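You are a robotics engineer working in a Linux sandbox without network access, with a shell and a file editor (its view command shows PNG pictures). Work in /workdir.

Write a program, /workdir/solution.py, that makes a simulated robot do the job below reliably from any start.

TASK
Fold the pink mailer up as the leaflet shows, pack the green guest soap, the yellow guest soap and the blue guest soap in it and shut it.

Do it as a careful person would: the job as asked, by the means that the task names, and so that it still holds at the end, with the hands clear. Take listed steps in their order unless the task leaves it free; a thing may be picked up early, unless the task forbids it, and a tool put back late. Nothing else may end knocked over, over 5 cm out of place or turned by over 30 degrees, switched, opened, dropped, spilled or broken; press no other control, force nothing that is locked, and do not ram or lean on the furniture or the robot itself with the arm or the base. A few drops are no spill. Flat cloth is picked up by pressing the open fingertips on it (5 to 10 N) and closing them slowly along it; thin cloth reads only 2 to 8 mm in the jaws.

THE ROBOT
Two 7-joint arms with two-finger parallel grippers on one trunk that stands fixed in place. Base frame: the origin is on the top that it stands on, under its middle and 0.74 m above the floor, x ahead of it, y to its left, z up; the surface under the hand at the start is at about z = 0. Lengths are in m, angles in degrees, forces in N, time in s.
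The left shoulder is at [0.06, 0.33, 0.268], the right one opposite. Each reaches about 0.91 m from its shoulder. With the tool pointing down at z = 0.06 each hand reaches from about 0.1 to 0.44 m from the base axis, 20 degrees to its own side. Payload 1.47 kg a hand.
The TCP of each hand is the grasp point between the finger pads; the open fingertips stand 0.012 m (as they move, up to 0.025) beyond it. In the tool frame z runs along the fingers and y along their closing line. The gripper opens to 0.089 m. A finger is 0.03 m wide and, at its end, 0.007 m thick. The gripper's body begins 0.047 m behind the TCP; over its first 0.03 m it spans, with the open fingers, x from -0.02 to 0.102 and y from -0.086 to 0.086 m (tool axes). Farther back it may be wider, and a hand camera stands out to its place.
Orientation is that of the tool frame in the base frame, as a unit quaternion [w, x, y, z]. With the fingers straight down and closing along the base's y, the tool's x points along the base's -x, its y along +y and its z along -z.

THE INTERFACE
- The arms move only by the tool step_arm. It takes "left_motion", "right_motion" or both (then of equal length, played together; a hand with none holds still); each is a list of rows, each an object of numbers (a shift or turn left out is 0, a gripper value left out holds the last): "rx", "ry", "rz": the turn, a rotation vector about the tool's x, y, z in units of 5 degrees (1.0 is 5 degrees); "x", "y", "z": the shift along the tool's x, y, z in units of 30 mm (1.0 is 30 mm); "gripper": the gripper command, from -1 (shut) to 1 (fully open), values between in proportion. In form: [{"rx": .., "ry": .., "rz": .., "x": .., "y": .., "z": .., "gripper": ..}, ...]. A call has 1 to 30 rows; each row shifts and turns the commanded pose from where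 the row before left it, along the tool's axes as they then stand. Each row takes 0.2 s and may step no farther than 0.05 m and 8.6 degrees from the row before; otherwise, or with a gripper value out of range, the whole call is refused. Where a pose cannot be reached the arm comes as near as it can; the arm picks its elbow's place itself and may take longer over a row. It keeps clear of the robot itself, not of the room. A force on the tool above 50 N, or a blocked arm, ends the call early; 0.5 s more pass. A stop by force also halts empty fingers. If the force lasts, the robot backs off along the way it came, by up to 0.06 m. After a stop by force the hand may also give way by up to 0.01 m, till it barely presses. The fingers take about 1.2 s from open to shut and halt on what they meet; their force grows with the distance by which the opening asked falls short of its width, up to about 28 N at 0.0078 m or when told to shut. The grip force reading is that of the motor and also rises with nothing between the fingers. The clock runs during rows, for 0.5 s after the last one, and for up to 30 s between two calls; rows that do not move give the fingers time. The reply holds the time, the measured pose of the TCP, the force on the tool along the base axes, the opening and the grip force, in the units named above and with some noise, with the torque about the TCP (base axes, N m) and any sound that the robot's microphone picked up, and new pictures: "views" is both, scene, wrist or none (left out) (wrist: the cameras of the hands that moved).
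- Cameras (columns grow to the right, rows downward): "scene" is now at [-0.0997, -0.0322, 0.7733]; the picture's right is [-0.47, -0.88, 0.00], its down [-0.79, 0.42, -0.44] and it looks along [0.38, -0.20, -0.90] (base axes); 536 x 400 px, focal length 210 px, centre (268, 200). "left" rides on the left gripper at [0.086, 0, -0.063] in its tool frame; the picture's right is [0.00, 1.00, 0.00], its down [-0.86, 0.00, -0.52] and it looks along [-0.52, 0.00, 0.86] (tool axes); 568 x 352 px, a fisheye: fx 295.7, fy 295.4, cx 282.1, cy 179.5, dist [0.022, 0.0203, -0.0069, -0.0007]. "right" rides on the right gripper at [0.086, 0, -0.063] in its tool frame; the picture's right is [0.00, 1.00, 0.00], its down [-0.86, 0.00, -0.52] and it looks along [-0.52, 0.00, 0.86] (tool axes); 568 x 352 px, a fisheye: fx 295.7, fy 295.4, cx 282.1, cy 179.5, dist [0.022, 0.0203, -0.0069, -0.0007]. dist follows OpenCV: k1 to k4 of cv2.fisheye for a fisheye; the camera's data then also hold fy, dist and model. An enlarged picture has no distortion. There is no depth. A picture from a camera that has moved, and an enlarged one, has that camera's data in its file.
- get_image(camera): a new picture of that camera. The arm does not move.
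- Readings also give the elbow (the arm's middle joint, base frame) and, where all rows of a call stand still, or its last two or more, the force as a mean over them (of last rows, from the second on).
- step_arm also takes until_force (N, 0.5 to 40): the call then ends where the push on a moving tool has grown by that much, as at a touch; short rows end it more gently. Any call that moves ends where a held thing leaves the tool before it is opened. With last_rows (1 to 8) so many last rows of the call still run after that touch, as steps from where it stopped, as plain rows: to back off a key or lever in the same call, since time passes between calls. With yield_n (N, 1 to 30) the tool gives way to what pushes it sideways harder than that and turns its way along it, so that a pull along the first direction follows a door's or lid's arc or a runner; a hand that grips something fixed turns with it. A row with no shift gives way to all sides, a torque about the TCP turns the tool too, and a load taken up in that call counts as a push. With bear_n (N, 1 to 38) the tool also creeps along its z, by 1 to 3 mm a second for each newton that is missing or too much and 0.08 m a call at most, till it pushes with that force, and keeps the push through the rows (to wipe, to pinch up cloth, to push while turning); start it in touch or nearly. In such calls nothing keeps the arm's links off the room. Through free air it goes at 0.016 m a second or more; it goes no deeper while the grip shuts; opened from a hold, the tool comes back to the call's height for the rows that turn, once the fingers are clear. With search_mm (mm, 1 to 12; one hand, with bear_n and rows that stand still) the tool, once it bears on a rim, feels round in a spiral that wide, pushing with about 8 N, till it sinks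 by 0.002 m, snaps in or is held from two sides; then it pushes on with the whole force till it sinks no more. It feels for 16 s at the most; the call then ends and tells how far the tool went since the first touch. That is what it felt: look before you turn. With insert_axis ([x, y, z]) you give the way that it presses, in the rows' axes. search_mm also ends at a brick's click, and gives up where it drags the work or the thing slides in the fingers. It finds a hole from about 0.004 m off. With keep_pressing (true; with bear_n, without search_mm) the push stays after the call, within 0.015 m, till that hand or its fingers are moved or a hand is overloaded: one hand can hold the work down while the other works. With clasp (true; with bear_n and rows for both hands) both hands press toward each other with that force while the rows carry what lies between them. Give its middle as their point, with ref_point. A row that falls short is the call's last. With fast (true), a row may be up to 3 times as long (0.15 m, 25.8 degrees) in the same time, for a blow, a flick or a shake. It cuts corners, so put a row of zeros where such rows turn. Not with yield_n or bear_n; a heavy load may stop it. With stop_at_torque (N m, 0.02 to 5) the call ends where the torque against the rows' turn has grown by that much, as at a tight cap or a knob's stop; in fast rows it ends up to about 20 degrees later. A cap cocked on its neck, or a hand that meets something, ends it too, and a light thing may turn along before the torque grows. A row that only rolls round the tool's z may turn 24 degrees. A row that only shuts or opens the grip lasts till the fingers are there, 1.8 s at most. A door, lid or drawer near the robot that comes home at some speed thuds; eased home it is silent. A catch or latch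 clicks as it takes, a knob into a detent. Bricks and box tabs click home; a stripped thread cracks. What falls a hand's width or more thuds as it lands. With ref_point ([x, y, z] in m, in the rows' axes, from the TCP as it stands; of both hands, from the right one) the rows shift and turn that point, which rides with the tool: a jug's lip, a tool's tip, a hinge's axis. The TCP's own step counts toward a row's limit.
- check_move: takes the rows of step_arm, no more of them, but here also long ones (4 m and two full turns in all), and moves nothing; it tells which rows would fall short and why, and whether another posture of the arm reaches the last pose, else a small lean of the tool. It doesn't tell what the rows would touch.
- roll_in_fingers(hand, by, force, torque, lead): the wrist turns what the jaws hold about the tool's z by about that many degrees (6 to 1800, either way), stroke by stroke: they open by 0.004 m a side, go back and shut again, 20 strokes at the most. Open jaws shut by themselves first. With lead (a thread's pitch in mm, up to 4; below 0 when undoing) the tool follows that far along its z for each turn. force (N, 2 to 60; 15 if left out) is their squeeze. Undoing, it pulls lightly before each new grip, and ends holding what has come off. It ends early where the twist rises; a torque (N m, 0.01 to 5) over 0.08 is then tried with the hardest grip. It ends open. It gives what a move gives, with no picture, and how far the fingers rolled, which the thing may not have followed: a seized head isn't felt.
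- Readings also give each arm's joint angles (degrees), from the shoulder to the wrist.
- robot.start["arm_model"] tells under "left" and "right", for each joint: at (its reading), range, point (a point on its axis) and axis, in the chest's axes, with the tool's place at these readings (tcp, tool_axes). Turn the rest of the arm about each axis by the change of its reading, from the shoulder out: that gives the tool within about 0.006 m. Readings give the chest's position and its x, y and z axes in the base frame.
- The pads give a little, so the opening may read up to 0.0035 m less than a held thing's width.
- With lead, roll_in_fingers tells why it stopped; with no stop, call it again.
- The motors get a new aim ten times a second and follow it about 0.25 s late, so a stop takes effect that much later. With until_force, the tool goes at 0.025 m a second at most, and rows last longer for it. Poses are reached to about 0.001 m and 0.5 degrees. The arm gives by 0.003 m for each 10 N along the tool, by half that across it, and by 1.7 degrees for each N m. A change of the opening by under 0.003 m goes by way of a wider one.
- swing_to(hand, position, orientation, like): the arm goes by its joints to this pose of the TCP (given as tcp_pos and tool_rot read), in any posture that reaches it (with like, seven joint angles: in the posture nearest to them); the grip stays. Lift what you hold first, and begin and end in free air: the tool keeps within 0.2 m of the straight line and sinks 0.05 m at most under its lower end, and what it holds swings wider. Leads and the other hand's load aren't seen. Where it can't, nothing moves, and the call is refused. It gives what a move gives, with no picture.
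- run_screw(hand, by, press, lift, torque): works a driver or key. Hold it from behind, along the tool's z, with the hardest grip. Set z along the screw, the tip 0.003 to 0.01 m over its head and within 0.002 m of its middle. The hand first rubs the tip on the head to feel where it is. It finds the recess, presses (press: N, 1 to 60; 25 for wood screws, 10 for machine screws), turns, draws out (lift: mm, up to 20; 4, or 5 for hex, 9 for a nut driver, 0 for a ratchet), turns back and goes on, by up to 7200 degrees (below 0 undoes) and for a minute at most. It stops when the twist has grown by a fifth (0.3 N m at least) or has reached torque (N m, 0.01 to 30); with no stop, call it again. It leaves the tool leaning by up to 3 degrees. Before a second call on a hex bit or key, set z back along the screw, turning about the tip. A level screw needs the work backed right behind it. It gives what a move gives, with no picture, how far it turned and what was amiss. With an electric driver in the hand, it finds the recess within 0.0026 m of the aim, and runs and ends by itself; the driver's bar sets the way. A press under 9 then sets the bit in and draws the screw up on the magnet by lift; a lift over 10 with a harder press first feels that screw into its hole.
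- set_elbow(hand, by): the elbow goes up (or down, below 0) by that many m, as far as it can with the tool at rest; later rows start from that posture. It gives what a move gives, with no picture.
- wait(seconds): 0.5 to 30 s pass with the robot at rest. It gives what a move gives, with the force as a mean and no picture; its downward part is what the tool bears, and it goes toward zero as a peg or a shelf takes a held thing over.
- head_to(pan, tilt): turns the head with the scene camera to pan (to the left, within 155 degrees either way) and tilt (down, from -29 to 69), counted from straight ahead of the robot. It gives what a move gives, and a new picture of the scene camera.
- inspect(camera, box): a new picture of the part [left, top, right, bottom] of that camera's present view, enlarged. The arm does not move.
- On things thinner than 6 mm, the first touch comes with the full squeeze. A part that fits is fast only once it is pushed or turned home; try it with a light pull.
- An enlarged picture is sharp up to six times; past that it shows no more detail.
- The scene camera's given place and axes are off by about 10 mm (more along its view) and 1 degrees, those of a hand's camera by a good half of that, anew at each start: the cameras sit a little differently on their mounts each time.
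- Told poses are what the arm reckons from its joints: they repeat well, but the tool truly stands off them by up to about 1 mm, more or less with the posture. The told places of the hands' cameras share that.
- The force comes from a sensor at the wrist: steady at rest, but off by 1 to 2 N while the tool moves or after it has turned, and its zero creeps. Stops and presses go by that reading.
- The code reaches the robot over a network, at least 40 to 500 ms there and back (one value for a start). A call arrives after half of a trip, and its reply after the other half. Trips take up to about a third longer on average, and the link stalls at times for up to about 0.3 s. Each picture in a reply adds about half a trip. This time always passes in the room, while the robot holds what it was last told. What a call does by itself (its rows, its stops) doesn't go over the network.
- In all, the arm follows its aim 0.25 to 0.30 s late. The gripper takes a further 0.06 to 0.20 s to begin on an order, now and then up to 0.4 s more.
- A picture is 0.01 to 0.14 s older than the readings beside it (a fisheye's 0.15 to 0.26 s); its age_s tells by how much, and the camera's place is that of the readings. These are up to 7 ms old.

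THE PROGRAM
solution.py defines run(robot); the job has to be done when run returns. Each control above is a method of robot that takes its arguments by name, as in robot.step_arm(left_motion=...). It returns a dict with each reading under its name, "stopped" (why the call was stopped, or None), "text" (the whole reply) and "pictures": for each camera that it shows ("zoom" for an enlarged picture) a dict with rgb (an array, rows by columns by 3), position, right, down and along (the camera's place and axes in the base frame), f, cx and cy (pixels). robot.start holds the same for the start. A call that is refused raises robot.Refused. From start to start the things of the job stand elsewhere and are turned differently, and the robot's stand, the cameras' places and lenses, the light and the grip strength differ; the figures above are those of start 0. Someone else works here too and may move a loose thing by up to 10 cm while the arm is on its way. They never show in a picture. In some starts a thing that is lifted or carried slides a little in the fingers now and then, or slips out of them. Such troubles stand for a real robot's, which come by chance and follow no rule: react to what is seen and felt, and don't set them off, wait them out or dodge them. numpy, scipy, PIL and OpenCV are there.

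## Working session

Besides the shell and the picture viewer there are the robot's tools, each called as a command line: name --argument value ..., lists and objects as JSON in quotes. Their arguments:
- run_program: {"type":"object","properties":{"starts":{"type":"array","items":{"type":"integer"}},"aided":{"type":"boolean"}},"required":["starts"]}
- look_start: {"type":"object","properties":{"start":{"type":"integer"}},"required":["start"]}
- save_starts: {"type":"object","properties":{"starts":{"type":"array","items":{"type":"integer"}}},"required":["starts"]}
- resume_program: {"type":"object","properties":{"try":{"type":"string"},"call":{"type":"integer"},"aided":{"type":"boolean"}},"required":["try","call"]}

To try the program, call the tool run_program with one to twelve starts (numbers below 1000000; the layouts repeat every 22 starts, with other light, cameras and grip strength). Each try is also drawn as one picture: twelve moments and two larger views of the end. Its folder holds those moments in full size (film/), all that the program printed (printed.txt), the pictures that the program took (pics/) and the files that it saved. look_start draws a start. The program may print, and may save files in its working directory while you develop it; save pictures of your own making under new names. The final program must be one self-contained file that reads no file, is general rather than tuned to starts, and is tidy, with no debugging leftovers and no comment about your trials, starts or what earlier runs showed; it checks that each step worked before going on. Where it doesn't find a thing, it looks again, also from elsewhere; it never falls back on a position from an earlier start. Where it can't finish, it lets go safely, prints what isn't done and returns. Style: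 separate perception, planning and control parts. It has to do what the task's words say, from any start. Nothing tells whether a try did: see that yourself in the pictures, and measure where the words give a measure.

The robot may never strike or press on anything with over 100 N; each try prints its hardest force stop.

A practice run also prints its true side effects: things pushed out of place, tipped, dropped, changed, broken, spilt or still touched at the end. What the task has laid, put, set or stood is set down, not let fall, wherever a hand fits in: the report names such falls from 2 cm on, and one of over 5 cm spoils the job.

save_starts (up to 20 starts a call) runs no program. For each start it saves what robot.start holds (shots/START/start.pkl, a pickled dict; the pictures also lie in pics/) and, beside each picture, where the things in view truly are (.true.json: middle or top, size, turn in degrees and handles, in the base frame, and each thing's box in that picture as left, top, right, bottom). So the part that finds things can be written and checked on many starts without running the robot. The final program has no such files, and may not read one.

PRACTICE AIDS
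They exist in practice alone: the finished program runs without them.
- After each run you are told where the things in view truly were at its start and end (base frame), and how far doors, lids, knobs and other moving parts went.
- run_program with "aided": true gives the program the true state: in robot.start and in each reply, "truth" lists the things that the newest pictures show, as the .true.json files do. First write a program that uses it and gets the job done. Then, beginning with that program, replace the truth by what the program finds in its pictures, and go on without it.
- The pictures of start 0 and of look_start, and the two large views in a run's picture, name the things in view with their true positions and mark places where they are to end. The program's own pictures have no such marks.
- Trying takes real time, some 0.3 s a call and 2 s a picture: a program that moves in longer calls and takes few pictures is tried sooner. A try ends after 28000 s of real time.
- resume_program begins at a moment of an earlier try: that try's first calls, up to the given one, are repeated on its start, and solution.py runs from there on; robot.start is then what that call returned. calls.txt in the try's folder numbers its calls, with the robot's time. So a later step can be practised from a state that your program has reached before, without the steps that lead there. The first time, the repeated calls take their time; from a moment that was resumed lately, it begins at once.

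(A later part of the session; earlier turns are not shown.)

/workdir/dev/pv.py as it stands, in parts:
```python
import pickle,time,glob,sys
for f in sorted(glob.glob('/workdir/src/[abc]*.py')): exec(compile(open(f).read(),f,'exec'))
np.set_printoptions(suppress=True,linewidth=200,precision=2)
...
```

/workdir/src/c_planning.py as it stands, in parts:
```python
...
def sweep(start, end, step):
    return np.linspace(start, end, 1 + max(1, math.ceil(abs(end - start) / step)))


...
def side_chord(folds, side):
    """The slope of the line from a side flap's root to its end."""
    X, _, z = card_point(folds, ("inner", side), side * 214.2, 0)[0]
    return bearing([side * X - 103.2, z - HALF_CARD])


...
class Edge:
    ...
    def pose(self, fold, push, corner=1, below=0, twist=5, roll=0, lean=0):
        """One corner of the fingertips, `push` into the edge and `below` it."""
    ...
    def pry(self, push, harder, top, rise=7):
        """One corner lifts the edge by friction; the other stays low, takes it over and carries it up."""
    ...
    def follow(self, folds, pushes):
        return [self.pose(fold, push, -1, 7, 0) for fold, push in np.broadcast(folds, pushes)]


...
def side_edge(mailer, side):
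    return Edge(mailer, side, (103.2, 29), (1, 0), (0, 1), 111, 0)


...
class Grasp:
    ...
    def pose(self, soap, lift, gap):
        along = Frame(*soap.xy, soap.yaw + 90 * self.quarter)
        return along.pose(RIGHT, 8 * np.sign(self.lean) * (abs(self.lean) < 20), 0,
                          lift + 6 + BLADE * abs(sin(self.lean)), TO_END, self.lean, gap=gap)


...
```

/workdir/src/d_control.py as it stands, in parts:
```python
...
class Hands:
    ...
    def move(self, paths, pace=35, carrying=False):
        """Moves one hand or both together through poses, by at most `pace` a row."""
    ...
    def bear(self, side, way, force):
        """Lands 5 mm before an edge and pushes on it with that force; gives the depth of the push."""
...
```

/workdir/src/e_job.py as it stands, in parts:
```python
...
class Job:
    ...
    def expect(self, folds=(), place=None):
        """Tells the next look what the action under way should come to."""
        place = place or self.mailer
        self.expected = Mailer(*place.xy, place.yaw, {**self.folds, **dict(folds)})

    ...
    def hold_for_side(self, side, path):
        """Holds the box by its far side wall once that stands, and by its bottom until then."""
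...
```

```bash
cd /workdir && cat src/e_job.py
```

```text
# ======================================================================================================
# The job: the steps in their order, each one checked by a look
# ======================================================================================================

class Unfinished(Exception):
    """A step failed every time it was tried."""


class Job:
    def __init__(self, robot):
        self.hands = Hands(robot)
        self.eyes = Eyes(self.hands.call)
        self.planner = Planner(robot.start)
        self.expected = None
        self.latched, self.set_down = set(), set()

    @property
    def scene(self):
        return self.eyes.scene

    @property
    def mailer(self):
        return self.scene.mailer

    @property
    def folds(self):
        return self.scene.mailer.folds

    def run(self):
        self.step("finding the mailer", lambda: self.scene, self.survey)
        lead = self.planner.lead
        self.fold_long_walls(lead)
        for side in (-lead, lead):
            self.fold_side(side)
        self.pack()
        self.shut(lead)

    # ------------------------------------------------------------------ the order of work

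    def fold_long_walls(self, side):
        self.step("raising the lid", lambda: lid_slope(self.folds) > 33, self.raise_lid, side, at="flat", tries=4)
        self.step("standing the lid", lambda: lid_slope(self.folds) > 68, self.stand_lid, side, at="lid")
        self.step("lifting the front wall", lambda: self.folds["front"] > 16, self.lift_front, side, at="front", tries=6)
        self.step("folding the front wall", lambda: self.folds["front"] > 82, self.fold_front, side, at="front")
        self.step("folding the back wall", lambda: self.folds["back"] > 82, self.fold_back, side, at=-side)

    def fold_side(self, side):
        name = NAME[side]
        self.step(f"folding the {name} ears", lambda: min(self.folds["front ear", side], self.folds["back ear", side]) > 65,
                  self.fold_ears, side, at=side)
        self.step(f"lifting the {name} side", lambda: side_chord(self.folds, side) > 15, self.lift_side, side, at=side, tries=5)
        self.step(f"locking the {name} side", lambda: side in self.latched, self.lock_side, side, at=side)

    def pack(self):
        for _ in range(4 * len(SOAPS)):
            sides = {self.planner.nearer_side(soap) for colour, soap in self.scene.soaps.items() if colour in self.unpacked()}
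            if sides:
                side = min(sides, key=lambda side: self.mailer.off(self.planner.stations[side]))
                self.prepare(side)
                self.attempt(self.pack_next, side)
            elif self.unpacked():
                self.attempt(self.seek_soaps)
        if self.unpacked():
            raise Unfinished("packing the soaps: " + ", ".join(self.unpacked()))

    def shut(self, side):
        for wing in (side, -side):
            self.step(f"folding the {NAME[wing]} wing", lambda: self.folds["wing", wing] > 86, self.fold_wing, wing, at=wing)
        self.step("bending the tuck", lambda: self.folds["tuck"] > 17, self.bend_tuck, side, at="shut")
        self.step("folding the tuck", lambda: self.folds["tuck"] > 40, self.fold_tuck, side)
        self.step("folding the lid", lambda: lid_slope(self.folds) > 115, self.fold_lid, side)
        self.step("tucking in", lambda: self.folds["tuck"] > 80, self.tuck_in, side, tries=4)
        self.step("shutting the lid", lambda: lid_slope(self.folds) > 177, self.press_lid, side)

    def step(self, name, done, action, *arguments, at=None, tries=3):
        """Repeats an action, with the mailer at its station, until a look shows that it has worked."""
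        for _ in range(tries):
            if not done() and at:
                self.prepare(at)
            if not done():
                self.attempt(action, *arguments)
        if not done():
            raise Unfinished(name)

    def prepare(self, name):
        """Clears the soaps out of the way and brings the mailer to a station."""
        station = self.planner.stations[name]
        for _ in range(24 if name == "flat" else 7):
            stray = [colour for colour, soap in self.scene.soaps.items()
                     if len(self.latched) < 2 and self.planner.in_the_way(soap)]
            if stray:
                self.attempt(self.park_one, stray)
            elif self.mailer.off(station) < (7 if name == "flat" else 14):
                return
            elif lid_slope(self.folds) > 62:
                self.attempt(self.carry, station)
            elif lid_slope(self.folds) > 20 or self.planner.can_clasp(station):
                self.attempt(self.clasp, station)
            else:
                self.attempt(self.push, station)
        raise Unfinished("bringing the mailer to where it can be folded")

    def attempt(self, action, *arguments):
        self.expected = None
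        try:
            action(*arguments)
        except Trouble as trouble:
            print(f"{action.__name__.replace('_', ' ')}: {trouble}")
        self.withdraw()
        if self.scene:
            self.eyes.look(self.expected or self.mailer)

    def expect(self, folds=(), place=None):
        """Tells the next look what the action under way should come to."""
        place = place or self.mailer
        self.expected = Mailer(*place.xy, place.yaw, {**self.folds, **dict(folds)})

    # ------------------------------------------------------------------ getting about

    def hover(self, paths):
        """Swings each hand to above the start of its path, in a posture that suits all of it."""
        postures = {side: self.planner.rehearse(side, path) for side, path in paths.items()}
        if min(leeway for leeway, _ in postures.values()) < -10:
            raise Trouble("an arm has no room for that")
        for side in sorted(paths, key=lambda side: paths[side][0][0] - self.hands.aim[side][0]):
            start = paths[side][0]
            self.hands.swing(side, at_height(start, max(CRUISE, start[2])), postures[side][1])

    def withdraw(self, outlook=LOOKOUT):
        self.hands.rise()
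        poses = {side: AHEAD.pose(side, *outlook) for side in NAME}
        away = {side: [pose] for side, pose in poses.items() if not np.array_equal(pose, self.hands.aim[side])}
        if away:
            self.hover(away)

    def approach(self, side, path, hold):
        """Brings the other hand to its hold, and this one above the start of its path."""
        self.hover({side: path, -side: [hold]})
        self.hands.go({-side: shifted(hold, z=45)})
        self.eyes.confirm(NAME[-side])
        self.hands.go({-side: hold})

    def survey(self):
        self.eyes.turn_head()
        self.hands.rise(LOOKOUT[2])
        views = []
        for outlook in OUTLOOKS:
            self.withdraw(outlook)
            views += self.eyes.hand_views() + [self.eyes.picture("scene")]
        self.eyes.survey(views)
        self.planner.lay_out(self.scene)

    # ------------------------------------------------------------------ moving the mailer

    def push(self, station):
        side, path = self.planner.next_push(station)
        self.hover({side: path})
        self.hands.go({side: at_height(path[0], 50)})
        self.eyes.confirm(NAME[side])
        self.hands.move({side: at_height(path[0], 10)})
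        z = self.hands.touch({side: path[0]})[side] - 0.8
        turned = Frame(*path[-1][:2], self.mailer.yaw + path[-1][3] - path[1][3])
        self.expect(place=Frame(*turned.placed(-self.mailer.local(path[1][:2])), turned.yaw))
        self.hands.move({side: [at_height(pose, z) for pose in path]}, 8)

    def clasp(self, station):
        """Takes the tuck between one finger of each hand and slides the mailer."""
        stages = self.planner.slide(station)

        def fingers(mailers, clear):
            return {side: [clasp_finger(mailer, side, clear) for mailer in mailers] for side in NAME}

        wide = fingers(stages, 8)
        self.hover(wide)
        self.hands.go({side: shifted(wide[side][0], z=50) for side in NAME})
        self.eyes.confirm(NAME[LEFT])
        self.hands.go({side: at_height(wide[side][0], max(10, wide[side][0][2])) for side in NAME})
        heights = {side: wide[side][0][2] for side in NAME}
        if heights[LEFT] < 5:
            heights = {side: z - 1.2 for side, z in self.hands.touch({side: wide[side][0] for side in NAME}).items()}
        self.expect(place=station)
        for mailers, clear, pace in ((stages[:1], 8, 3), (stages[:1], -1.7, 3), (stages, -1.7, 8), (stages[-1:], 8, 3)):
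            self.hands.move({side: [at_height(pose, heights[side]) for pose in path]
                             for side, path in fingers(mailers, clear).items()}, pace)

    def carry(self, station):
        """Slides the mailer by a finished side wall, or by the standing tuck while there is none."""
        hands, stages = self.hands, self.planner.slide(station)

        def grips(side, mailers, gap, above=0):
            return [side_grip(mailer, side, 99.7, 30 + above, gap) if self.latched else tuck_grip(mailer, side, 0, gap, above)
                    for mailer in mailers]

        side = max(self.latched or NAME, key=lambda side: self.planner.rehearse(side, grips(side, stages, 36))[0])
        self.hover({side: grips(side, stages[:1], 36, 45) + grips(side, stages, 36)})
        hands.go({side: grips(side, stages[:1], 36, 45)})
        self.eyes.confirm(NAME[-side])
        hands.move({side: grips(side, stages[:1], 36)}, 12)
        hands.pinch(side, 14)
        self.expect(place=station)
        hands.move({side: grips(side, stages, 0, 1.5) + grips(side, stages[-1:], 0)}, 6)
        hands.grip(side, 30)
        hands.move({side: grips(side, stages[-1:], 30, 45)})

    # ------------------------------------------------------------------ folding

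    def hold_down(self, side, path, hold, force, brace=(0, 0)):
        """The other hand presses the card to the table; this one goes to the start of its path."""
        self.approach(side, path, hold)
        self.hands.press(-side, force, brace)
        self.hands.go({side: at_height(path[0], max(10, path[0][2]))})

    def hold_for_side(self, side, path):
        """Holds the box by its far side wall once that stands, and by its bottom until then."""
        if -side in self.latched:
            self.approach(side, path, side_grip(self.mailer, -side, 99.7, 18, 30))
            self.hands.pinch(-side, 14)
            self.hands.go({side: at_height(path[0], max(10, path[0][2]))})
        else:
            self.hold_down(side, path, self.mailer.pose(-side, 76, -20, 12, TO_FRONT, gap=WIDE), 20)

    def raise_lid(self, side):
        mailer = self.mailer
        path = [lid_finger(mailer, side, 0, 202.5, 0)] + raise_lid(mailer, side)
        self.hold_down(side, path, mailer.pose(-side, 75, -35, 12, 20, gap=WIDE), 19)
        self.expect({"back": 36, "lid": 8})
        if lid_chord(self.folds) < 4:
            self.hands.bear(side, mailer.way(0, -1), 5.5)
            self.hands.move({side: loosen_lid(mailer, side, self.hands.aim[side])})
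        self.hands.move({side: path[1:]})

    def push_lid(self, side, path, seconds):
        self.hold_down(side, path, self.mailer.pose(-side, 200, 10, 12, TO_FRONT), 25)
        self.hands.move({side: path})
        self.hands.wait(seconds)
        self.hands.move({side: [pose for pose in path[::-1] if self.mailer.local(pose[:3])[1] < 130]})

    def stand_lid(self, side):
        self.expect({"back": 69, "lid": 9})
        self.push_lid(side, stand_lid(self.mailer, side, 134), 3)

    def fold_back(self, side):
        self.expect({"back": 87, **{("back ear", end): -12 for end in NAME}})
        self.push_lid(side, overfold_back(self.mailer, side), 30)

    def lift_front(self, side):
        edge = front_edge(self.mailer, side)
        self.hold_down(side, [edge.pose(0, -5)] + edge.pry(4, 3.5, 55), self.mailer.pose(-side, -74, 12, 12, 20), 32)
        self.expect({"front": 24})
        push = self.hands.bear(side, -edge.out[:2], 9)
        self.hands.move({side: edge.pry(push, 3.5, 55) + edge.follow((45, 35, 25), (0, -3, -8))})

    def fold_front(self, side):
        mailer = self.mailer
        path = fold_front(mailer, side, 149)
        self.hold_down(side, path, mailer.pose(-side, 45, 16, 12, TO_FRONT, back=-6, gap=WIDE), 30, mailer.way(0, -5))
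        self.expect({"front": 87, **{("front ear", end): -12 for end in NAME}})
        self.hands.move({side: path})
        self.hands.wait(30)
        self.hands.move({side: leave_front(mailer, side, 149)})

    def fold_ears(self, side):
        strokes = fold_back_ear(self.mailer, side), fold_front_ear(self.mailer, side)
        self.hold_for_side(side, [pose for stroke in strokes for path in stroke for pose in path])
        self.expect({("back ear", side): 95, ("front ear", side): 95})
        for way_in, way_out in strokes:
            self.hands.move({side: way_in})
            self.hands.wait(5)
            self.hands.move({side: way_out})

    def lift_side(self, side):
        edge = side_edge(self.mailer, side)
        self.hold_for_side(side, [edge.pose(0, -5)] + edge.pry(2, 0, 60))
        self.expect({("outer", side): 29})
        push = self.hands.bear(side, -edge.out[:2], 6)
        self.hands.move({side: edge.pry(push, 0, 60) + edge.follow((66, 70, 60, 50, 40, 32, 28), (1, 1, 1, 1, 1, 0, -15))})

    def lock_side(self, side):
        """Nudges both long walls upright, so that the ears lie low, rolls the side over them and clicks it home."""
        mailer, hands = self.mailer, self.hands
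        lid, front, roll = stand_lid(mailer, side, 100, 40), fold_front(mailer, side, 91), roll_side(mailer, side)
        nudges = (lid + lid[::-1] + [at_height(lid[0], 225), at_height(front[0], 225)] + front
                  + leave_front(mailer, side, 91) + [at_height(front[0], 130), at_height(roll[0], 130)])
        self.hold_for_side(side, nudges + roll + pinch_side(mailer, side))
        self.expect({("outer", side): 90, ("top", side): 90, ("inner", side): 90,
                     ("front ear", side): 90, ("back ear", side): 90})
        hands.heard = ""
        hands.move({side: nudges + roll})
        hands.move({side: pinch_side(mailer, side)}, 2.5)
        hands.wait(1)
        pinched = hands.gap(side)
        hands.grip(side, 25)
        hands.move({side: side_grip(mailer, side, 99.7, 70, 25)})
        hands.grip(side, 0)
        hands.move({side: [side_grip(mailer, side, 98, z, 0) for z in (62, 51.5, 62)]}, 1.5)
        if "click" in hands.heard and pinched < 14:
            self.latched.add(side)

    # ------------------------------------------------------------------ the soaps

    def unpacked(self):
        return [colour for colour in SOAPS
                if colour not in self.set_down or not is_packed(self.mailer, self.scene.soaps[colour])]

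    def park_one(self, colours):
        for colour in colours:
            try:
                self.planner.parking(colour)
            except Trouble:
                continue
            return self.move_soap(colour, self.planner.parking)
        raise Trouble("no soap can be set aside")

    def pack_next(self, side):
        near = [colour for colour, soap in self.scene.soaps.items()
                if colour in self.unpacked() and self.planner.nearer_side(soap) == side]
        for colour in near:
            if self.planner.packing(colour):
                self.set_down.discard(colour)
                self.move_soap(colour, self.planner.packing)
                self.set_down.add(colour)
                return
        self.park_one(near)

    def seek_soaps(self):
        for outlook in OUTLOOKS:
            self.withdraw(outlook)
            self.eyes.find_soaps(self.eyes.hand_views() + [self.eyes.picture("scene")])

    def move_soap(self, colour, plan):
        hands = self.hands
        grasp, path = plan(colour)
        side = grasp.side
        self.hover({side: [with_gap(path[0], grasp.open)] + path})
        hands.go({side: shifted(with_gap(path[0], grasp.open), z=60)})
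        soap = self.eyes.confirm_soap(NAME[side], colour)
        path[0] = grasp.pose(soap, 0, grasp.tight)
        hands.move({side: [grasp.pose(soap, lift, grasp.open) for lift in (30, 0)]}, 12)
        hands.grip(side, grasp.tight)
        hands.wait(1)
        try:
            hands.set_down(side, path, grasp.width)
        except Trouble:
            if hands.holds(side, grasp.width):
                reached = np.argmin([np.linalg.norm(pose[:3] - hands.aim[side][:3]) for pose in path[1:]])
                hands.set_down(side, path[reached + 1::-1], grasp.width)
            raise
        finally:
            hands.grip(side, grasp.width + 6)
            hands.wait(1)
        hands.move({side: with_gap(path[-2], grasp.width + 6)}, 10)

    # ------------------------------------------------------------------ shutting

    def fold_wing(self, side):
        way_in, way_out = fold_wing(self.mailer, side)
        self.approach(side, way_in + way_out, tuck_grip(self.mailer, -side, 58, 40))
        self.hands.pinch(-side, 6)
        self.hands.go({side: way_in[0]})
        self.expect({("wing", side): 96})
        self.hands.move({side: way_in})
        self.hands.wait(5)
        self.hands.move({side: way_out})

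    def hold_by_rim(self, side, path):
        """The other hand leans on the outer edge of its side wall, clear of the closing lid."""
        hold = self.mailer.pose(-side, 104.7, -3, 56, TO_END, 20, at=(-7, 0, 0))
        self.approach(side, path, shifted(hold, z=10))
        self.hands.move({-side: [shifted(hold, z=2), shifted(hold, self.mailer.way(-2 * side, -1.5), -13.5)]}, 1)
        self.hands.go({side: path[0]})

    def bend_tuck(self, side):
        def grip(tuck, gap=0, above=0):
            return tuck_grip(self.mailer, side, -15, gap, above, 14, tuck=tuck)

        rest = self.folds["tuck"]
        path = [grip(tuck) for tuck in (*sweep(rest, 55, 5), *sweep(50, 30, 5))]
        self.hold_by_rim(side, [grip(rest, 40, 45)] + path)
        self.hands.move({side: grip(rest, 40)}, 12)
        self.hands.pinch(side, 6)
        self.expect({"tuck": 26})
        self.hands.move({side: path})
        self.hands.grip(side, 30)
        self.hands.move({side: grip(30, 30, 60)})

    def fold_tuck(self, side):
        lid = self.folds["lid"]
        path = steer_tuck(self.mailer, side, [(lid + 3, 55), (lid + 5, 100)])
        self.hold_by_rim(side, path)
        self.expect({"tuck": 50})
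        self.hands.move({side: path + [tuck_finger(self.mailer, side, lid, tuck) for tuck in sweep(95, 60, 8)]})

    def fold_lid(self, side):
        path = lower_lid(self.mailer, side, 160)
        self.hold_by_rim(side, path)
        self.expect({"lid": 36})
        self.hands.move({side: path + path[:6:-2]})

    def tuck_in(self, side):
        """Curls the tuck under as the lid comes down, leads it in behind the front wall and slides off it."""
        back = self.folds["back"]
        path = steer_tuck(self.mailer, side, [(slope - back, tuck) for slope, tuck in (
            (147, 70), (148, 115), (155, 115), (160, 111))])
        self.hold_by_rim(side, path)
        self.expect({"lid": 158 - back, "tuck": 103})
        self.hands.move({side: path})
        self.hands.move({side: shifted(path[-1], self.mailer.way(0, -14), -1)}, 3)

    def press_lid(self, side):
        path = lower_lid(self.mailer, side, 181)
        self.hold_by_rim(side, path)
        self.expect({"lid": 180 - self.folds["back"], "tuck": 90})
        self.hands.move({side: path})


def run(robot):
    job = Job(robot)
    try:
        job.run()
        print("The mailer is folded, packed and shut.")
    except (Unfinished, Trouble) as reason:
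        print(f"Not done, nor anything after it: {reason}.")
        job.hands.rise()
```

```bash
cd /workdir; cat dev/shim.py; cat dev/b.sh dev/l.sh
```

```text
# ---------------------------------------------------------------- DEV SHIM
import pickle, time, zlib, os, traceback
np.set_printoptions(suppress=True, linewidth=200, precision=1)
LOG = open('log.txt', 'w')
def log(*a): print(*a, file=LOG, flush=True)
def key_name(k): return 'pink mailer ' + ({'front': 'front wall', 'back': 'back wall', 'lid': 'lid', 'tuck': 'tuck flap', 'bottom': 'x'}[k] if isinstance(k, str) else NAME[k[1]] + ' ' + {'outer': 'outer wall', 'top': 'wall top', 'inner': 'inner wall', 'wing': 'lid wing'}.get(k[0], k[0]))
def ab(k): return k[0].upper() if isinstance(k, str) else NAME[k[1]][0] + ''.join(w[0] for w in k[0].split()).upper()
def fmt(M): return '(%.0f,%.0f,%.1f) ' % (*M.xy, M.yaw) + ' '.join('%s=%.0f' % (ab(k), v) for k, v in M.folds.items() if abs(v) > 1.5)
def truth_mailer(T, old):
    m = T.get('pink mailer')
    K = {'pink mailer back wall': (0, 51.5), 'pink mailer front wall': (0, -51.5), 'pink mailer right outer wall': (103.2, 0), 'pink mailer left outer wall': (-103.2, 0)}
    P = [(K[n], T[n]['pivot']) for n in K if n in T] + ([((0, 0), m['centre'])] if m else [])
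    for s in NAME:
        o = T.get('pink mailer %s outer wall' % NAME[s]); i = T.get('pink mailer %s inner wall' % NAME[s])
        if o: P.append(((s * (103.2 + 26.5 * cos(o['now'])), 0), o['centre']))
        if i and i['centre'][2] < 0.003: P += [((s * 163.2, 0), i['pivot']), ((s * 188.7, 0), i['centre'])]
    A = np.array([p[0] for p in P], float); Q = np.array([p[1][:2] for p in P]) * 1000; a = A - A.mean(0); q = Q - Q.mean(0)
    yaw = math.degrees(math.atan2((a[:, 0] * q[:, 1] - a[:, 1] * q[:, 0]).sum(), (a * q).sum()))
    return Mailer(*(Q.mean(0) - spin(yaw) @ A.mean(0)), yaw, {k: T[key_name(k)]['now'] if key_name(k) in T else old.folds[k] for k in PANELS})
def truth_soaps(T): return {c: Frame(*np.array(T[c + ' guest soap']['centre'][:2]) * 1000, T[c + ' guest soap']['yaw']) for c in SOAPS if c + ' guest soap' in T}
def flat_m(M): return (*M.xy, M.yaw, dict(M.folds))
def flat_s(S): return {c: (*f.xy, f.yaw) for c, f in S.items()}
class Dbg:
    def __init__(s, robot, state):
        s.r = robot; s.start = dict(robot.start); s.Refused = robot.Refused; s.n = 0; s.T = {}; s.pics = []
        if state: s.start['arm_model'] = state['arm_model']; s.n = state['n']
    def __getattr__(s, name):
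        def f(**k):
            s.n += 1
            try: r = getattr(s.r, name)(**k)
            except s.Refused as e: log('  #%d REFUSED' % s.n, name, str(e)[:200]); raise
            s.T.update({t['name']: t for t in r.get('truth', [])})
            for c, p in (r.get('pictures') or {}).items():
                p = dict(p); p['png'] = cv2.imencode('.png', p.pop('rgb'))[1].tobytes(); s.pics.append((k.get('camera', c), p))
            ex = [l for l in r['text'].split('\n') if not l.startswith(('t:', 'left_', 'right_', 'chest', 'head pan', 'stops so far', 'hardest', 'taken', 'truth')) and 'joints allow' not in l and 'as much as was asked' not in l]
            if name in ('step_arm', 'swing_to', 'wait'):
                H = s.job.hands; keep = H.last; H.last = r; B = s.job.scene.mailer if s.job.scene else Frame(0, 0, 0)
                log('  #%d' % s.n, name[:5], 't%.0f' % r['t'], ' '.join('%s%s F%s g%.1f' % (NAME[q][0], B.local(H.measured(q)[:3]).round(1).tolist(), np.r_[spin(-B.yaw) @ H.force(q)[:2], H.force(q)[2]].round().astype(int).tolist(), H.gap(q)) for q in NAME).replace(', ', ','), ' | '.join(ex)[:240]); H.last = keep
            return r
        return f
def dump(job, kind, before, **more):
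    R = job.hands.robot; S = job.scene
    state = dict(n=R.n, arm_model=R.start['arm_model'], errors=job.eyes.errors, mailer=flat_m(S.mailer), soaps=flat_s(S.soaps), latched=job.latched, set_down=job.set_down, aim=job.hands.aim,
                 extra={k: v for k, v in job.__dict__.items() if k not in ('hands', 'eyes', 'planner', 'expected')})
    pickle.dump(dict(kind=kind, act=R.act, before=before, pics=R.pics, truth=R.T, state=state, **more), open('%04d_%s.pkl' % (R.n, kind), 'wb')); R.pics = []
def wrap_eye(name):
    real = getattr(Eyes, name, None)
    def f(self, *a):
        job = JOB; R = job.hands.robot; R.T = {}; R.pics = []; S = self.scene; before = (flat_m(S.mailer), flat_s(S.soaps)); t = time.process_time(); out = None
        try:
            if TRUTH or not real:
                if name == 'look': self.close_up(a[0]); self.hand_views(); S.mailer = truth_mailer(R.T, a[0]); S.soaps.update(truth_soaps(R.T))
                else: self.picture(a[0])
                if name == 'confirm_soap':
                    out = truth_soaps(R.T)[a[1]]; out.yaw = S.soaps[a[1]].yaw + (out.yaw - S.soaps[a[1]].yaw + 90) % 180 - 90
                    if out.off(S.soaps[a[1]], 30) > 20: S.soaps[a[1]] = out; raise Trouble('soap moved')
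            else:
                out = real(self, *a)
            return out
        finally:
            if name == 'look':
                log('LOOK #%d' % R.n, fmt(S.mailer), '%.1fs' % (time.process_time() - t), {c[0]: np.r_[f.xy, f.yaw].round().astype(int).tolist() for c, f in S.soaps.items()})
                if R.T and not TRUTH: log('TRUE     ', fmt(truth_mailer(R.T, S.mailer)), {c[0]: np.r_[f.xy, f.yaw].round().astype(int).tolist() for c, f in truth_soaps(R.T).items()})
            dump(job, name, before, args=[flat_m(x) if isinstance(x, Mailer) else x for x in a])
    setattr(Eyes, name, f)
for name in ('look', 'confirm', 'confirm_soap'): wrap_eye(name)
_attempt = Job.attempt
def attempt(self, action, *a):
    R = self.hands.robot; R.act = action.__name__; log('ACT #%d' % R.n, R.act, [x.xy.round().tolist() if isinstance(x, Frame) else x for x in a])
    COUNT[R.act] = COUNT.get(R.act, 0) + 1
    if STOP and COUNT.get(STOP[0], 0) >= STOP[1] or sum(COUNT.values()) > MOST: raise Unfinished('dev stop')
    def act(*a):
        try: return action(*a)
        except Trouble as e: log('TROUBLE', e, [(f.name, f.lineno) for f in traceback.extract_tb(e.__traceback__)][1:]); raise
    act.__name__ = action.__name__
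    return _attempt(self, act, *a)
Job.attempt = attempt; COUNT = {}
_survey = Eyes.survey
def survey(self, views):
    R = JOB.hands.robot
    try: _survey(self, views)
    finally: pickle.dump(dict(pics=R.pics, truth=R.T, table=self.scene and self.scene.table.__dict__, arm_model=R.start['arm_model']), open('survey.pkl', 'wb'))
    log('SURVEY', fmt(self.scene.mailer), self.scene.table.low, self.scene.table.high)
Eyes.survey = survey
_init = Job.__init__
def init(self, robot):
    global JOB
    state = RESUME and pickle.load(open(RESUME, 'rb'))['state']
    R = Dbg(robot, state); R.job = JOB = self; _init(self, R)
    if state:
        sv = pickle.load(open(os.path.dirname(RESUME) + '/survey.pkl', 'rb')); pickle.dump(sv, open('survey.pkl', 'wb'))
        tb = Table.__new__(Table); tb.__dict__ = sv['table']; E = self.eyes; E.errors = state['errors']; E.scene = Scene(tb, Mailer(*state['mailer'])); E.scene.soaps = {c: Frame(*v) for c, v in state['soaps'].items()}
        p = dict(sv['pics'][0][1]); p['rgb'] = cv2.imdecode(np.frombuffer(p['png'], np.uint8), 1); E.overview = E._view('scene', p)
        self.__dict__.update(state['extra']); self.hands.aim = state['aim']; self.planner.lay_out(E.scene); R.act = "resume"; D = pickle.load(open(RESUME, "rb")); E.scene.mailer = Mailer(*D["before"][0]); E.look(Mailer(*D["args"][0]))
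Job.__init__ = init
_run = run
def run(robot):
    try: _run(robot)
    except Exception: traceback.print_exc(file=LOG); print(traceback.format_exc()[-600:]); LOG.flush()
    if STOP or MOST < 200: robot.head_to(pan=150, tilt=-20)
_step = Job.step
def step(self, name, *a, **k):
    global FROM
    if FROM and FROM not in name: self.steps_done = self.__dict__.get("steps_done", []) + [name]
    if name in self.__dict__.setdefault("steps_done", []): return
    FROM = None; _step(self, name, *a, **k); self.steps_done = self.steps_done + [name]
Job.step = step
if 'main' in globals(): Job.run = main
def snap(job, cams=('scene',)):
    for c in cams:
        if c == 'scene': job.eyes.close_up(job.mailer)
        else: job.eyes.picture(c)
    if job.hands.robot.T: log('TRUE     ', fmt(truth_mailer(job.hands.robot.T, job.mailer)))
#!/bin/bash
# usage: dev/b.sh "TRUTH=1; RESUME='runs/..../0123_look.pkl'; STOP=('fold_ears',1)"
cd /workdir; cat src/*.py > solution.py
echo "
TRUTH=0; FROM=None; RESUME=None; STOP=None; MOST=200
$1
RESUME = RESUME and '/workdir/' + RESUME" >> solution.py
cat dev/shim.py >> solution.py
python3 -c "import ast;ast.parse(open('solution.py').read())"
#!/bin/bash
# usage: l.sh RUN  [from to]
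f=$(ls -d /workdir/runs/$1*|head -1)/log.txt
if [ -z "$2" ]; then grep -v '^  #' $f | sed "s/ [0-9.]*s {.*//; s/ {.*//" | cut -c1-220; grep 'stopped\|REFUSED\|short' $f | cut -c1-260 | head -20
else awk -v a=$2 -v b=$3 '{n=$0; sub(/^[^#]*#/,"",n); n+=0; if(n>=a&&n<=b) print}' $f | sed "s/ [0-9.]*s {.*//" | cut -c1-220; fi
```

```bash
cd /workdir && ls runs | tail -5 && cat runs/074*/log.txt | cut -c1-200 | tail -42; sed -n '/^TRUTH=0; FROM/,/DEV SHIM/p' solution.py
```

```text
070_start16
071_start16
072_start16
073_start16
074_start16
LOOK #502 (256,52,-89.7) F=89 B=86 L=10 lFE=90 lBE=90 lO=89 lT=88 lI=90 rFE=96 rBE=96 rO=27 0.6s {'g': [271, 354, 13], 'y': [277, 454, 17], 'b': [229, -392, 159]}
TRUE      (256,52,-89.4) F=89 B=86 L=7 lFE=90 lBE=90 lO=89 lT=87 lI=92 rFE=96 rBE=96 rO=27 {'g': [272, 356, 13], 'y': [277, 455, -162], 'b': [229, -391, 160]}
  #503 step_ t1113 l[-187.1,49.5,329.6] F[-2,0,1] g30.0 r[292.3,47.7,328.9] F[0,1,1] g0.0 
  #504 swing t1117 l[-99.7,-23.7,249.9] F[1,0,0] g30.0 r[292.3,47.7,328.9] F[0,2,1] g0.0 
  #505 step_ t1119 l[-99.6,-23.7,250.1] F[1,0,0] g30.0 r[292.4,47.6,329.8] F[0,1,1] g53.7 
  #506 swing t1123 l[-99.6,-23.7,250.1] F[1,0,0] g30.0 r[248.3,-24.2,249.9] F[0,1,0] g53.7 
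  #507 step_ t1125 l[-100.0,-25.0,62.7] F[0,-1,0] g30.0 r[248.1,-24.0,250.1] F[0,1,0] g53.7 
  #508 step_ t1126 l[-99.7,-23.2,62.9] F[1,0,-1] g30.0 r[248.2,-24.1,250.0] F[1,1,0] g53.7 
  #509 step_ t1127 l[-99.8,-23.6,63.6] F[0,0,-1] g30.0 r[248.1,-24.1,250.0] F[1,1,0] g53.7 
  #511 step_ t1129 l[-99.3,-24.5,18.4] F[1,0,0] g30.0 r[248.2,-24.0,250.1] F[0,1,0] g53.7 
  #512 step_ t1130 l[-99.6,-24.5,18.0] F[1,0,0] g9.6 r[248.2,-24.1,250.0] F[0,1,0] g53.7 
  #513 step_ t1132 l[-99.6,-24.5,18.1] F[1,0,0] g9.6 r[248.4,-23.9,43.3] F[0,1,0] g53.7 
  #514 step_ t1133 l[-99.7,-24.4,18.0] F[1,0,-1] g9.6 r[248.0,-23.9,43.4] F[1,1,0] g53.7 
TRUE      (256,52,-89.7) F=87 B=87 L=7 lFE=90 lBE=90 lO=90 lT=87 lI=94 rFE=100 rBE=100 rO=25
  #516 step_ t1135 l[-101.2,-24.8,17.2] F[-2,0,0] g9.6 r[234.1,-23.8,43.6] F[3,2,1] g54.0 
TRUE      (255,53,-89.5) F=87 B=87 L=7 lFE=90 lBE=90 lO=90 lT=87 lI=94 rFE=100 rBE=100 rO=25
  #518 step_ t1136 l[-100.7,-24.5,17.5] F[-2,0,0] g9.6 r[223.6,-23.7,59.7] F[3,1,1] g54.0 
TRUE      (255,53,-89.7) F=87 B=87 L=7 lFE=90 lBE=90 lO=90 lT=87 lI=94 rFE=100 rBE=100 rO=34 rT=3 rI=2
  #520 step_ t1138 l[-99.3,-24.1,18.0] F[1,0,0] g9.6 r[203.5,-24.0,79.0] F[1,2,0] g53.7 
TRUE      (256,52,-89.5) F=87 B=87 L=7 lFE=90 lBE=90 lO=90 lT=87 lI=94 rFE=100 rBE=100 rO=24
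  #522 step_ t1140 l[-99.7,-24.2,17.9] F[1,0,0] g9.6 r[172.4,-24.1,98.0] F[1,2,0] g53.7 
TRUE      (256,52,-89.7) F=87 B=87 L=7 lFE=90 lBE=90 lO=90 lT=87 lI=94 rFE=100 rBE=100 rO=24
  #524 step_ t1143 l[-99.7,-24.2,17.9] F[1,0,0] g9.6 r[138.3,-24.4,104.3] F[1,2,0] g53.7 
TRUE      (256,52,-89.7) F=87 B=87 L=7 lFE=90 lBE=90 lO=90 lT=87 lI=94 rFE=100 rBE=100 rO=24
TRUTH=0; FROM=None; RESUME=None; STOP=None; MOST=200
RESUME='runs/072_start16/0499_look.pkl'; MOST=40
def main(J):
    side=1; H=J.hands; roll=roll_side(J.mailer,side)
    J.hold_for_side(side,roll)
    for a,b in ((0,1),(1,2),(2,4),(4,7),(7,11),(11,15)):
        H.move({side:roll[a:b]}); snap(J,('right',))

RESUME = RESUME and '/workdir/' + RESUME

# ---------------------------------------------------------------- DEV SHIM
```

```bash
cd /workdir && ls runs/074*/pics | head -30; python3 - <<'E'
import glob,cv2,numpy as np
fs=sorted(glob.glob('/workdir/runs/074*/pics/*right.png'))[-6:-2]
ims=[cv2.resize(cv2.imread(f)[100:352,120:460],None,fx=2,fy=2,interpolation=cv2.INTER_CUBIC) for f in fs]
cv2.imwrite('/tmp/m.png',np.vstack([np.hstack(ims[:2]),np.hstack(ims[2:])]))
E
```

```text
563_right.json
563_right.png
564_zoom.json
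564_zoom.png
565_left.json
565_left.png
566_right.json
566_right.png
574_left.json
574_left.png
579_right.json
579_right.png
581_right.json
581_right.png
583_right.json
583_right.png
585_right.json
585_right.png
587_right.json
587_right.png
589_right.json
589_right.png
590_scene.json
590_scene.png
```

View /tmp/m.png

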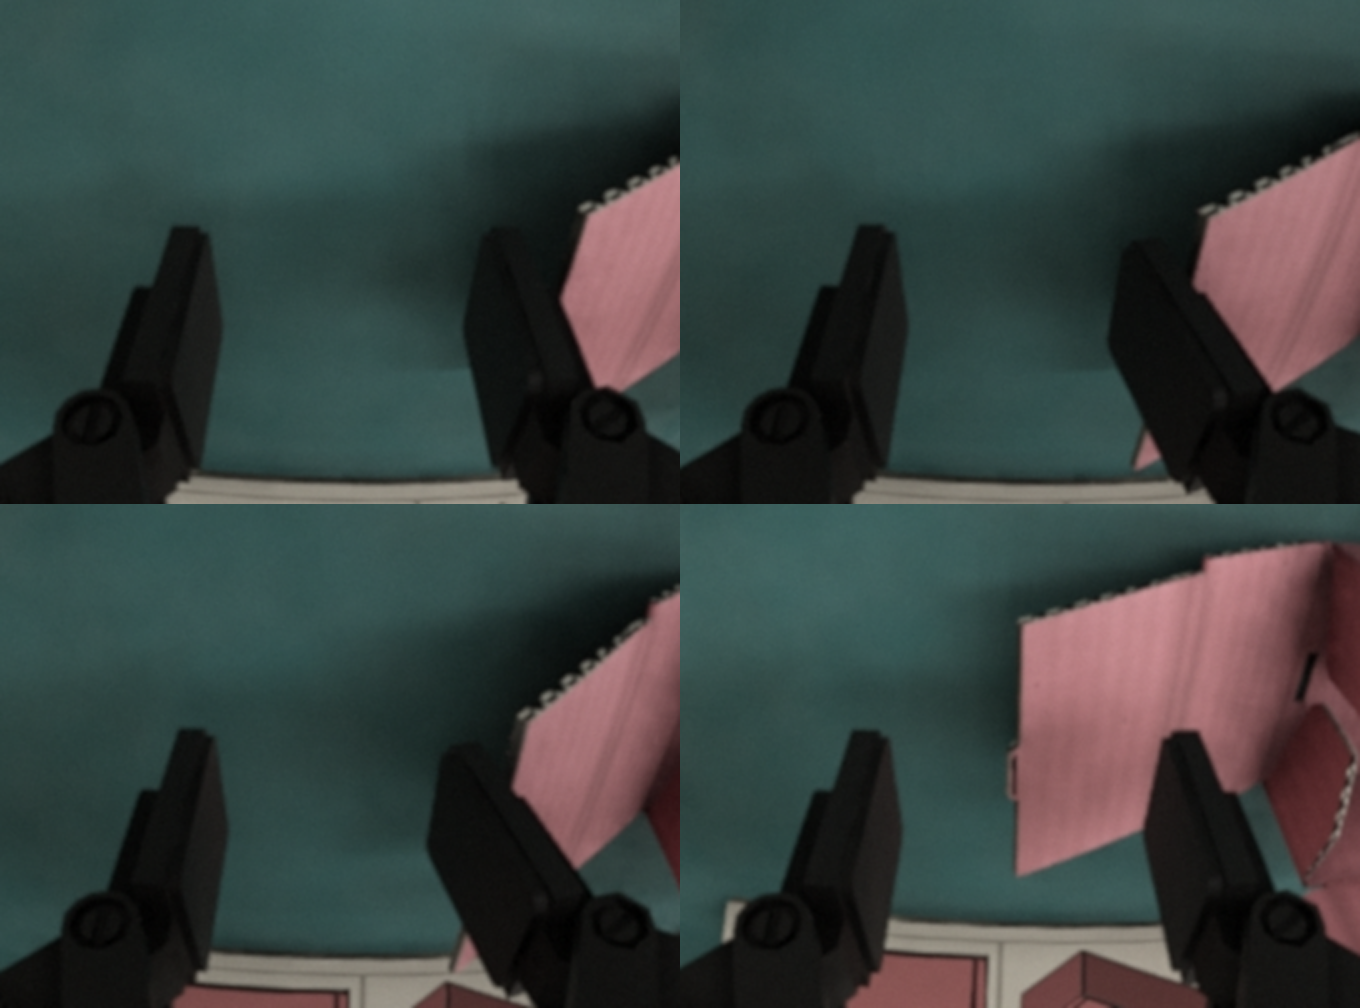

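```bash
cd /workdir
python3 - <<'E'
import re
def sub(f,a,b):
    s=open(f).read(); assert s.count(a)==1,(f,a,s.count(a)); open(f,'w').write(s.replace(a,b))
sub('src/c_planning.py','''        return [self.pose(fold, push, -1, 7, 0) for fold, push in np.broadcast(folds, pushes)]
''','''        """Goes with the raised edge; near the top the hand leans away from the lid."""
        return [self.pose(fold, push, -1, 8, 0, np.interp(fold, [60, 85], [0, 18]), np.interp(fold, [60, 85], [8, 0]))
                for fold, push in np.broadcast(folds, pushes)]
''')
sub('src/e_job.py','''        edge = side_edge(self.mailer, side)
        self.hold_for_side(side, [edge.pose(0, -5)] + edge.pry(2, 0, 60))
        self.expect({("outer", side): 29})
        push = self.hands.bear(side, -edge.out[:2], 6)
        self.hands.move({side: edge.pry(push, 0, 60) + edge.follow((66, 70, 60, 50, 40, 32, 28), (1, 1, 1, 1, 1, 0, -15))})
''','''        edge, rest = side_edge(self.mailer, side), side_chord(self.folds, side)
        start = [edge.pose(0, -5)] if rest < 7 else edge.follow([rest], -12) + edge.follow(sweep(rest, 60, 4), 2.5)
        upright = edge.follow([*sweep(65, 95, 5), *sweep(85, 45, 10)], 1) + edge.follow([44], -15)
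        self.hold_for_side(side, start + upright)
        self.expect({("outer", side): 46})
        if rest < 7:
            start = edge.pry(self.hands.bear(side, -edge.out[:2], 6), 0, 60)
        self.hands.move({side: start + upright})
''')
sub('src/e_job.py','side_chord(self.folds, side) > 15','side_chord(self.folds, side) > 36')
E
cat > dev/ed.py <<'E'
def sub(f,a,b):
    f='/workdir/src/'+{'a':'a_base','b':'b_perception','c':'c_planning','d':'d_control','e':'e_job'}[f]+'.py'
    s=open(f).read(); assert s.count(a)==1,(f,a,s.count(a)); open(f,'w').write(s.replace(a,b))
def block(f,start,end,new):
    f='/workdir/src/'+{'a':'a_base','b':'b_perception','c':'c_planning','d':'d_control','e':'e_job'}[f]+'.py'
    s=open(f).read(); assert s.count(start)==1,(f,start,s.count(start)); i=s.index(start); j=s.index(end,i+1) if end else len(s); open(f,'w').write(s[:i]+new+s[j:])
E
dev/b.sh "RESUME='runs/071_start16/0475_look.pkl'; MOST=24"
```

```text
(no output)
```

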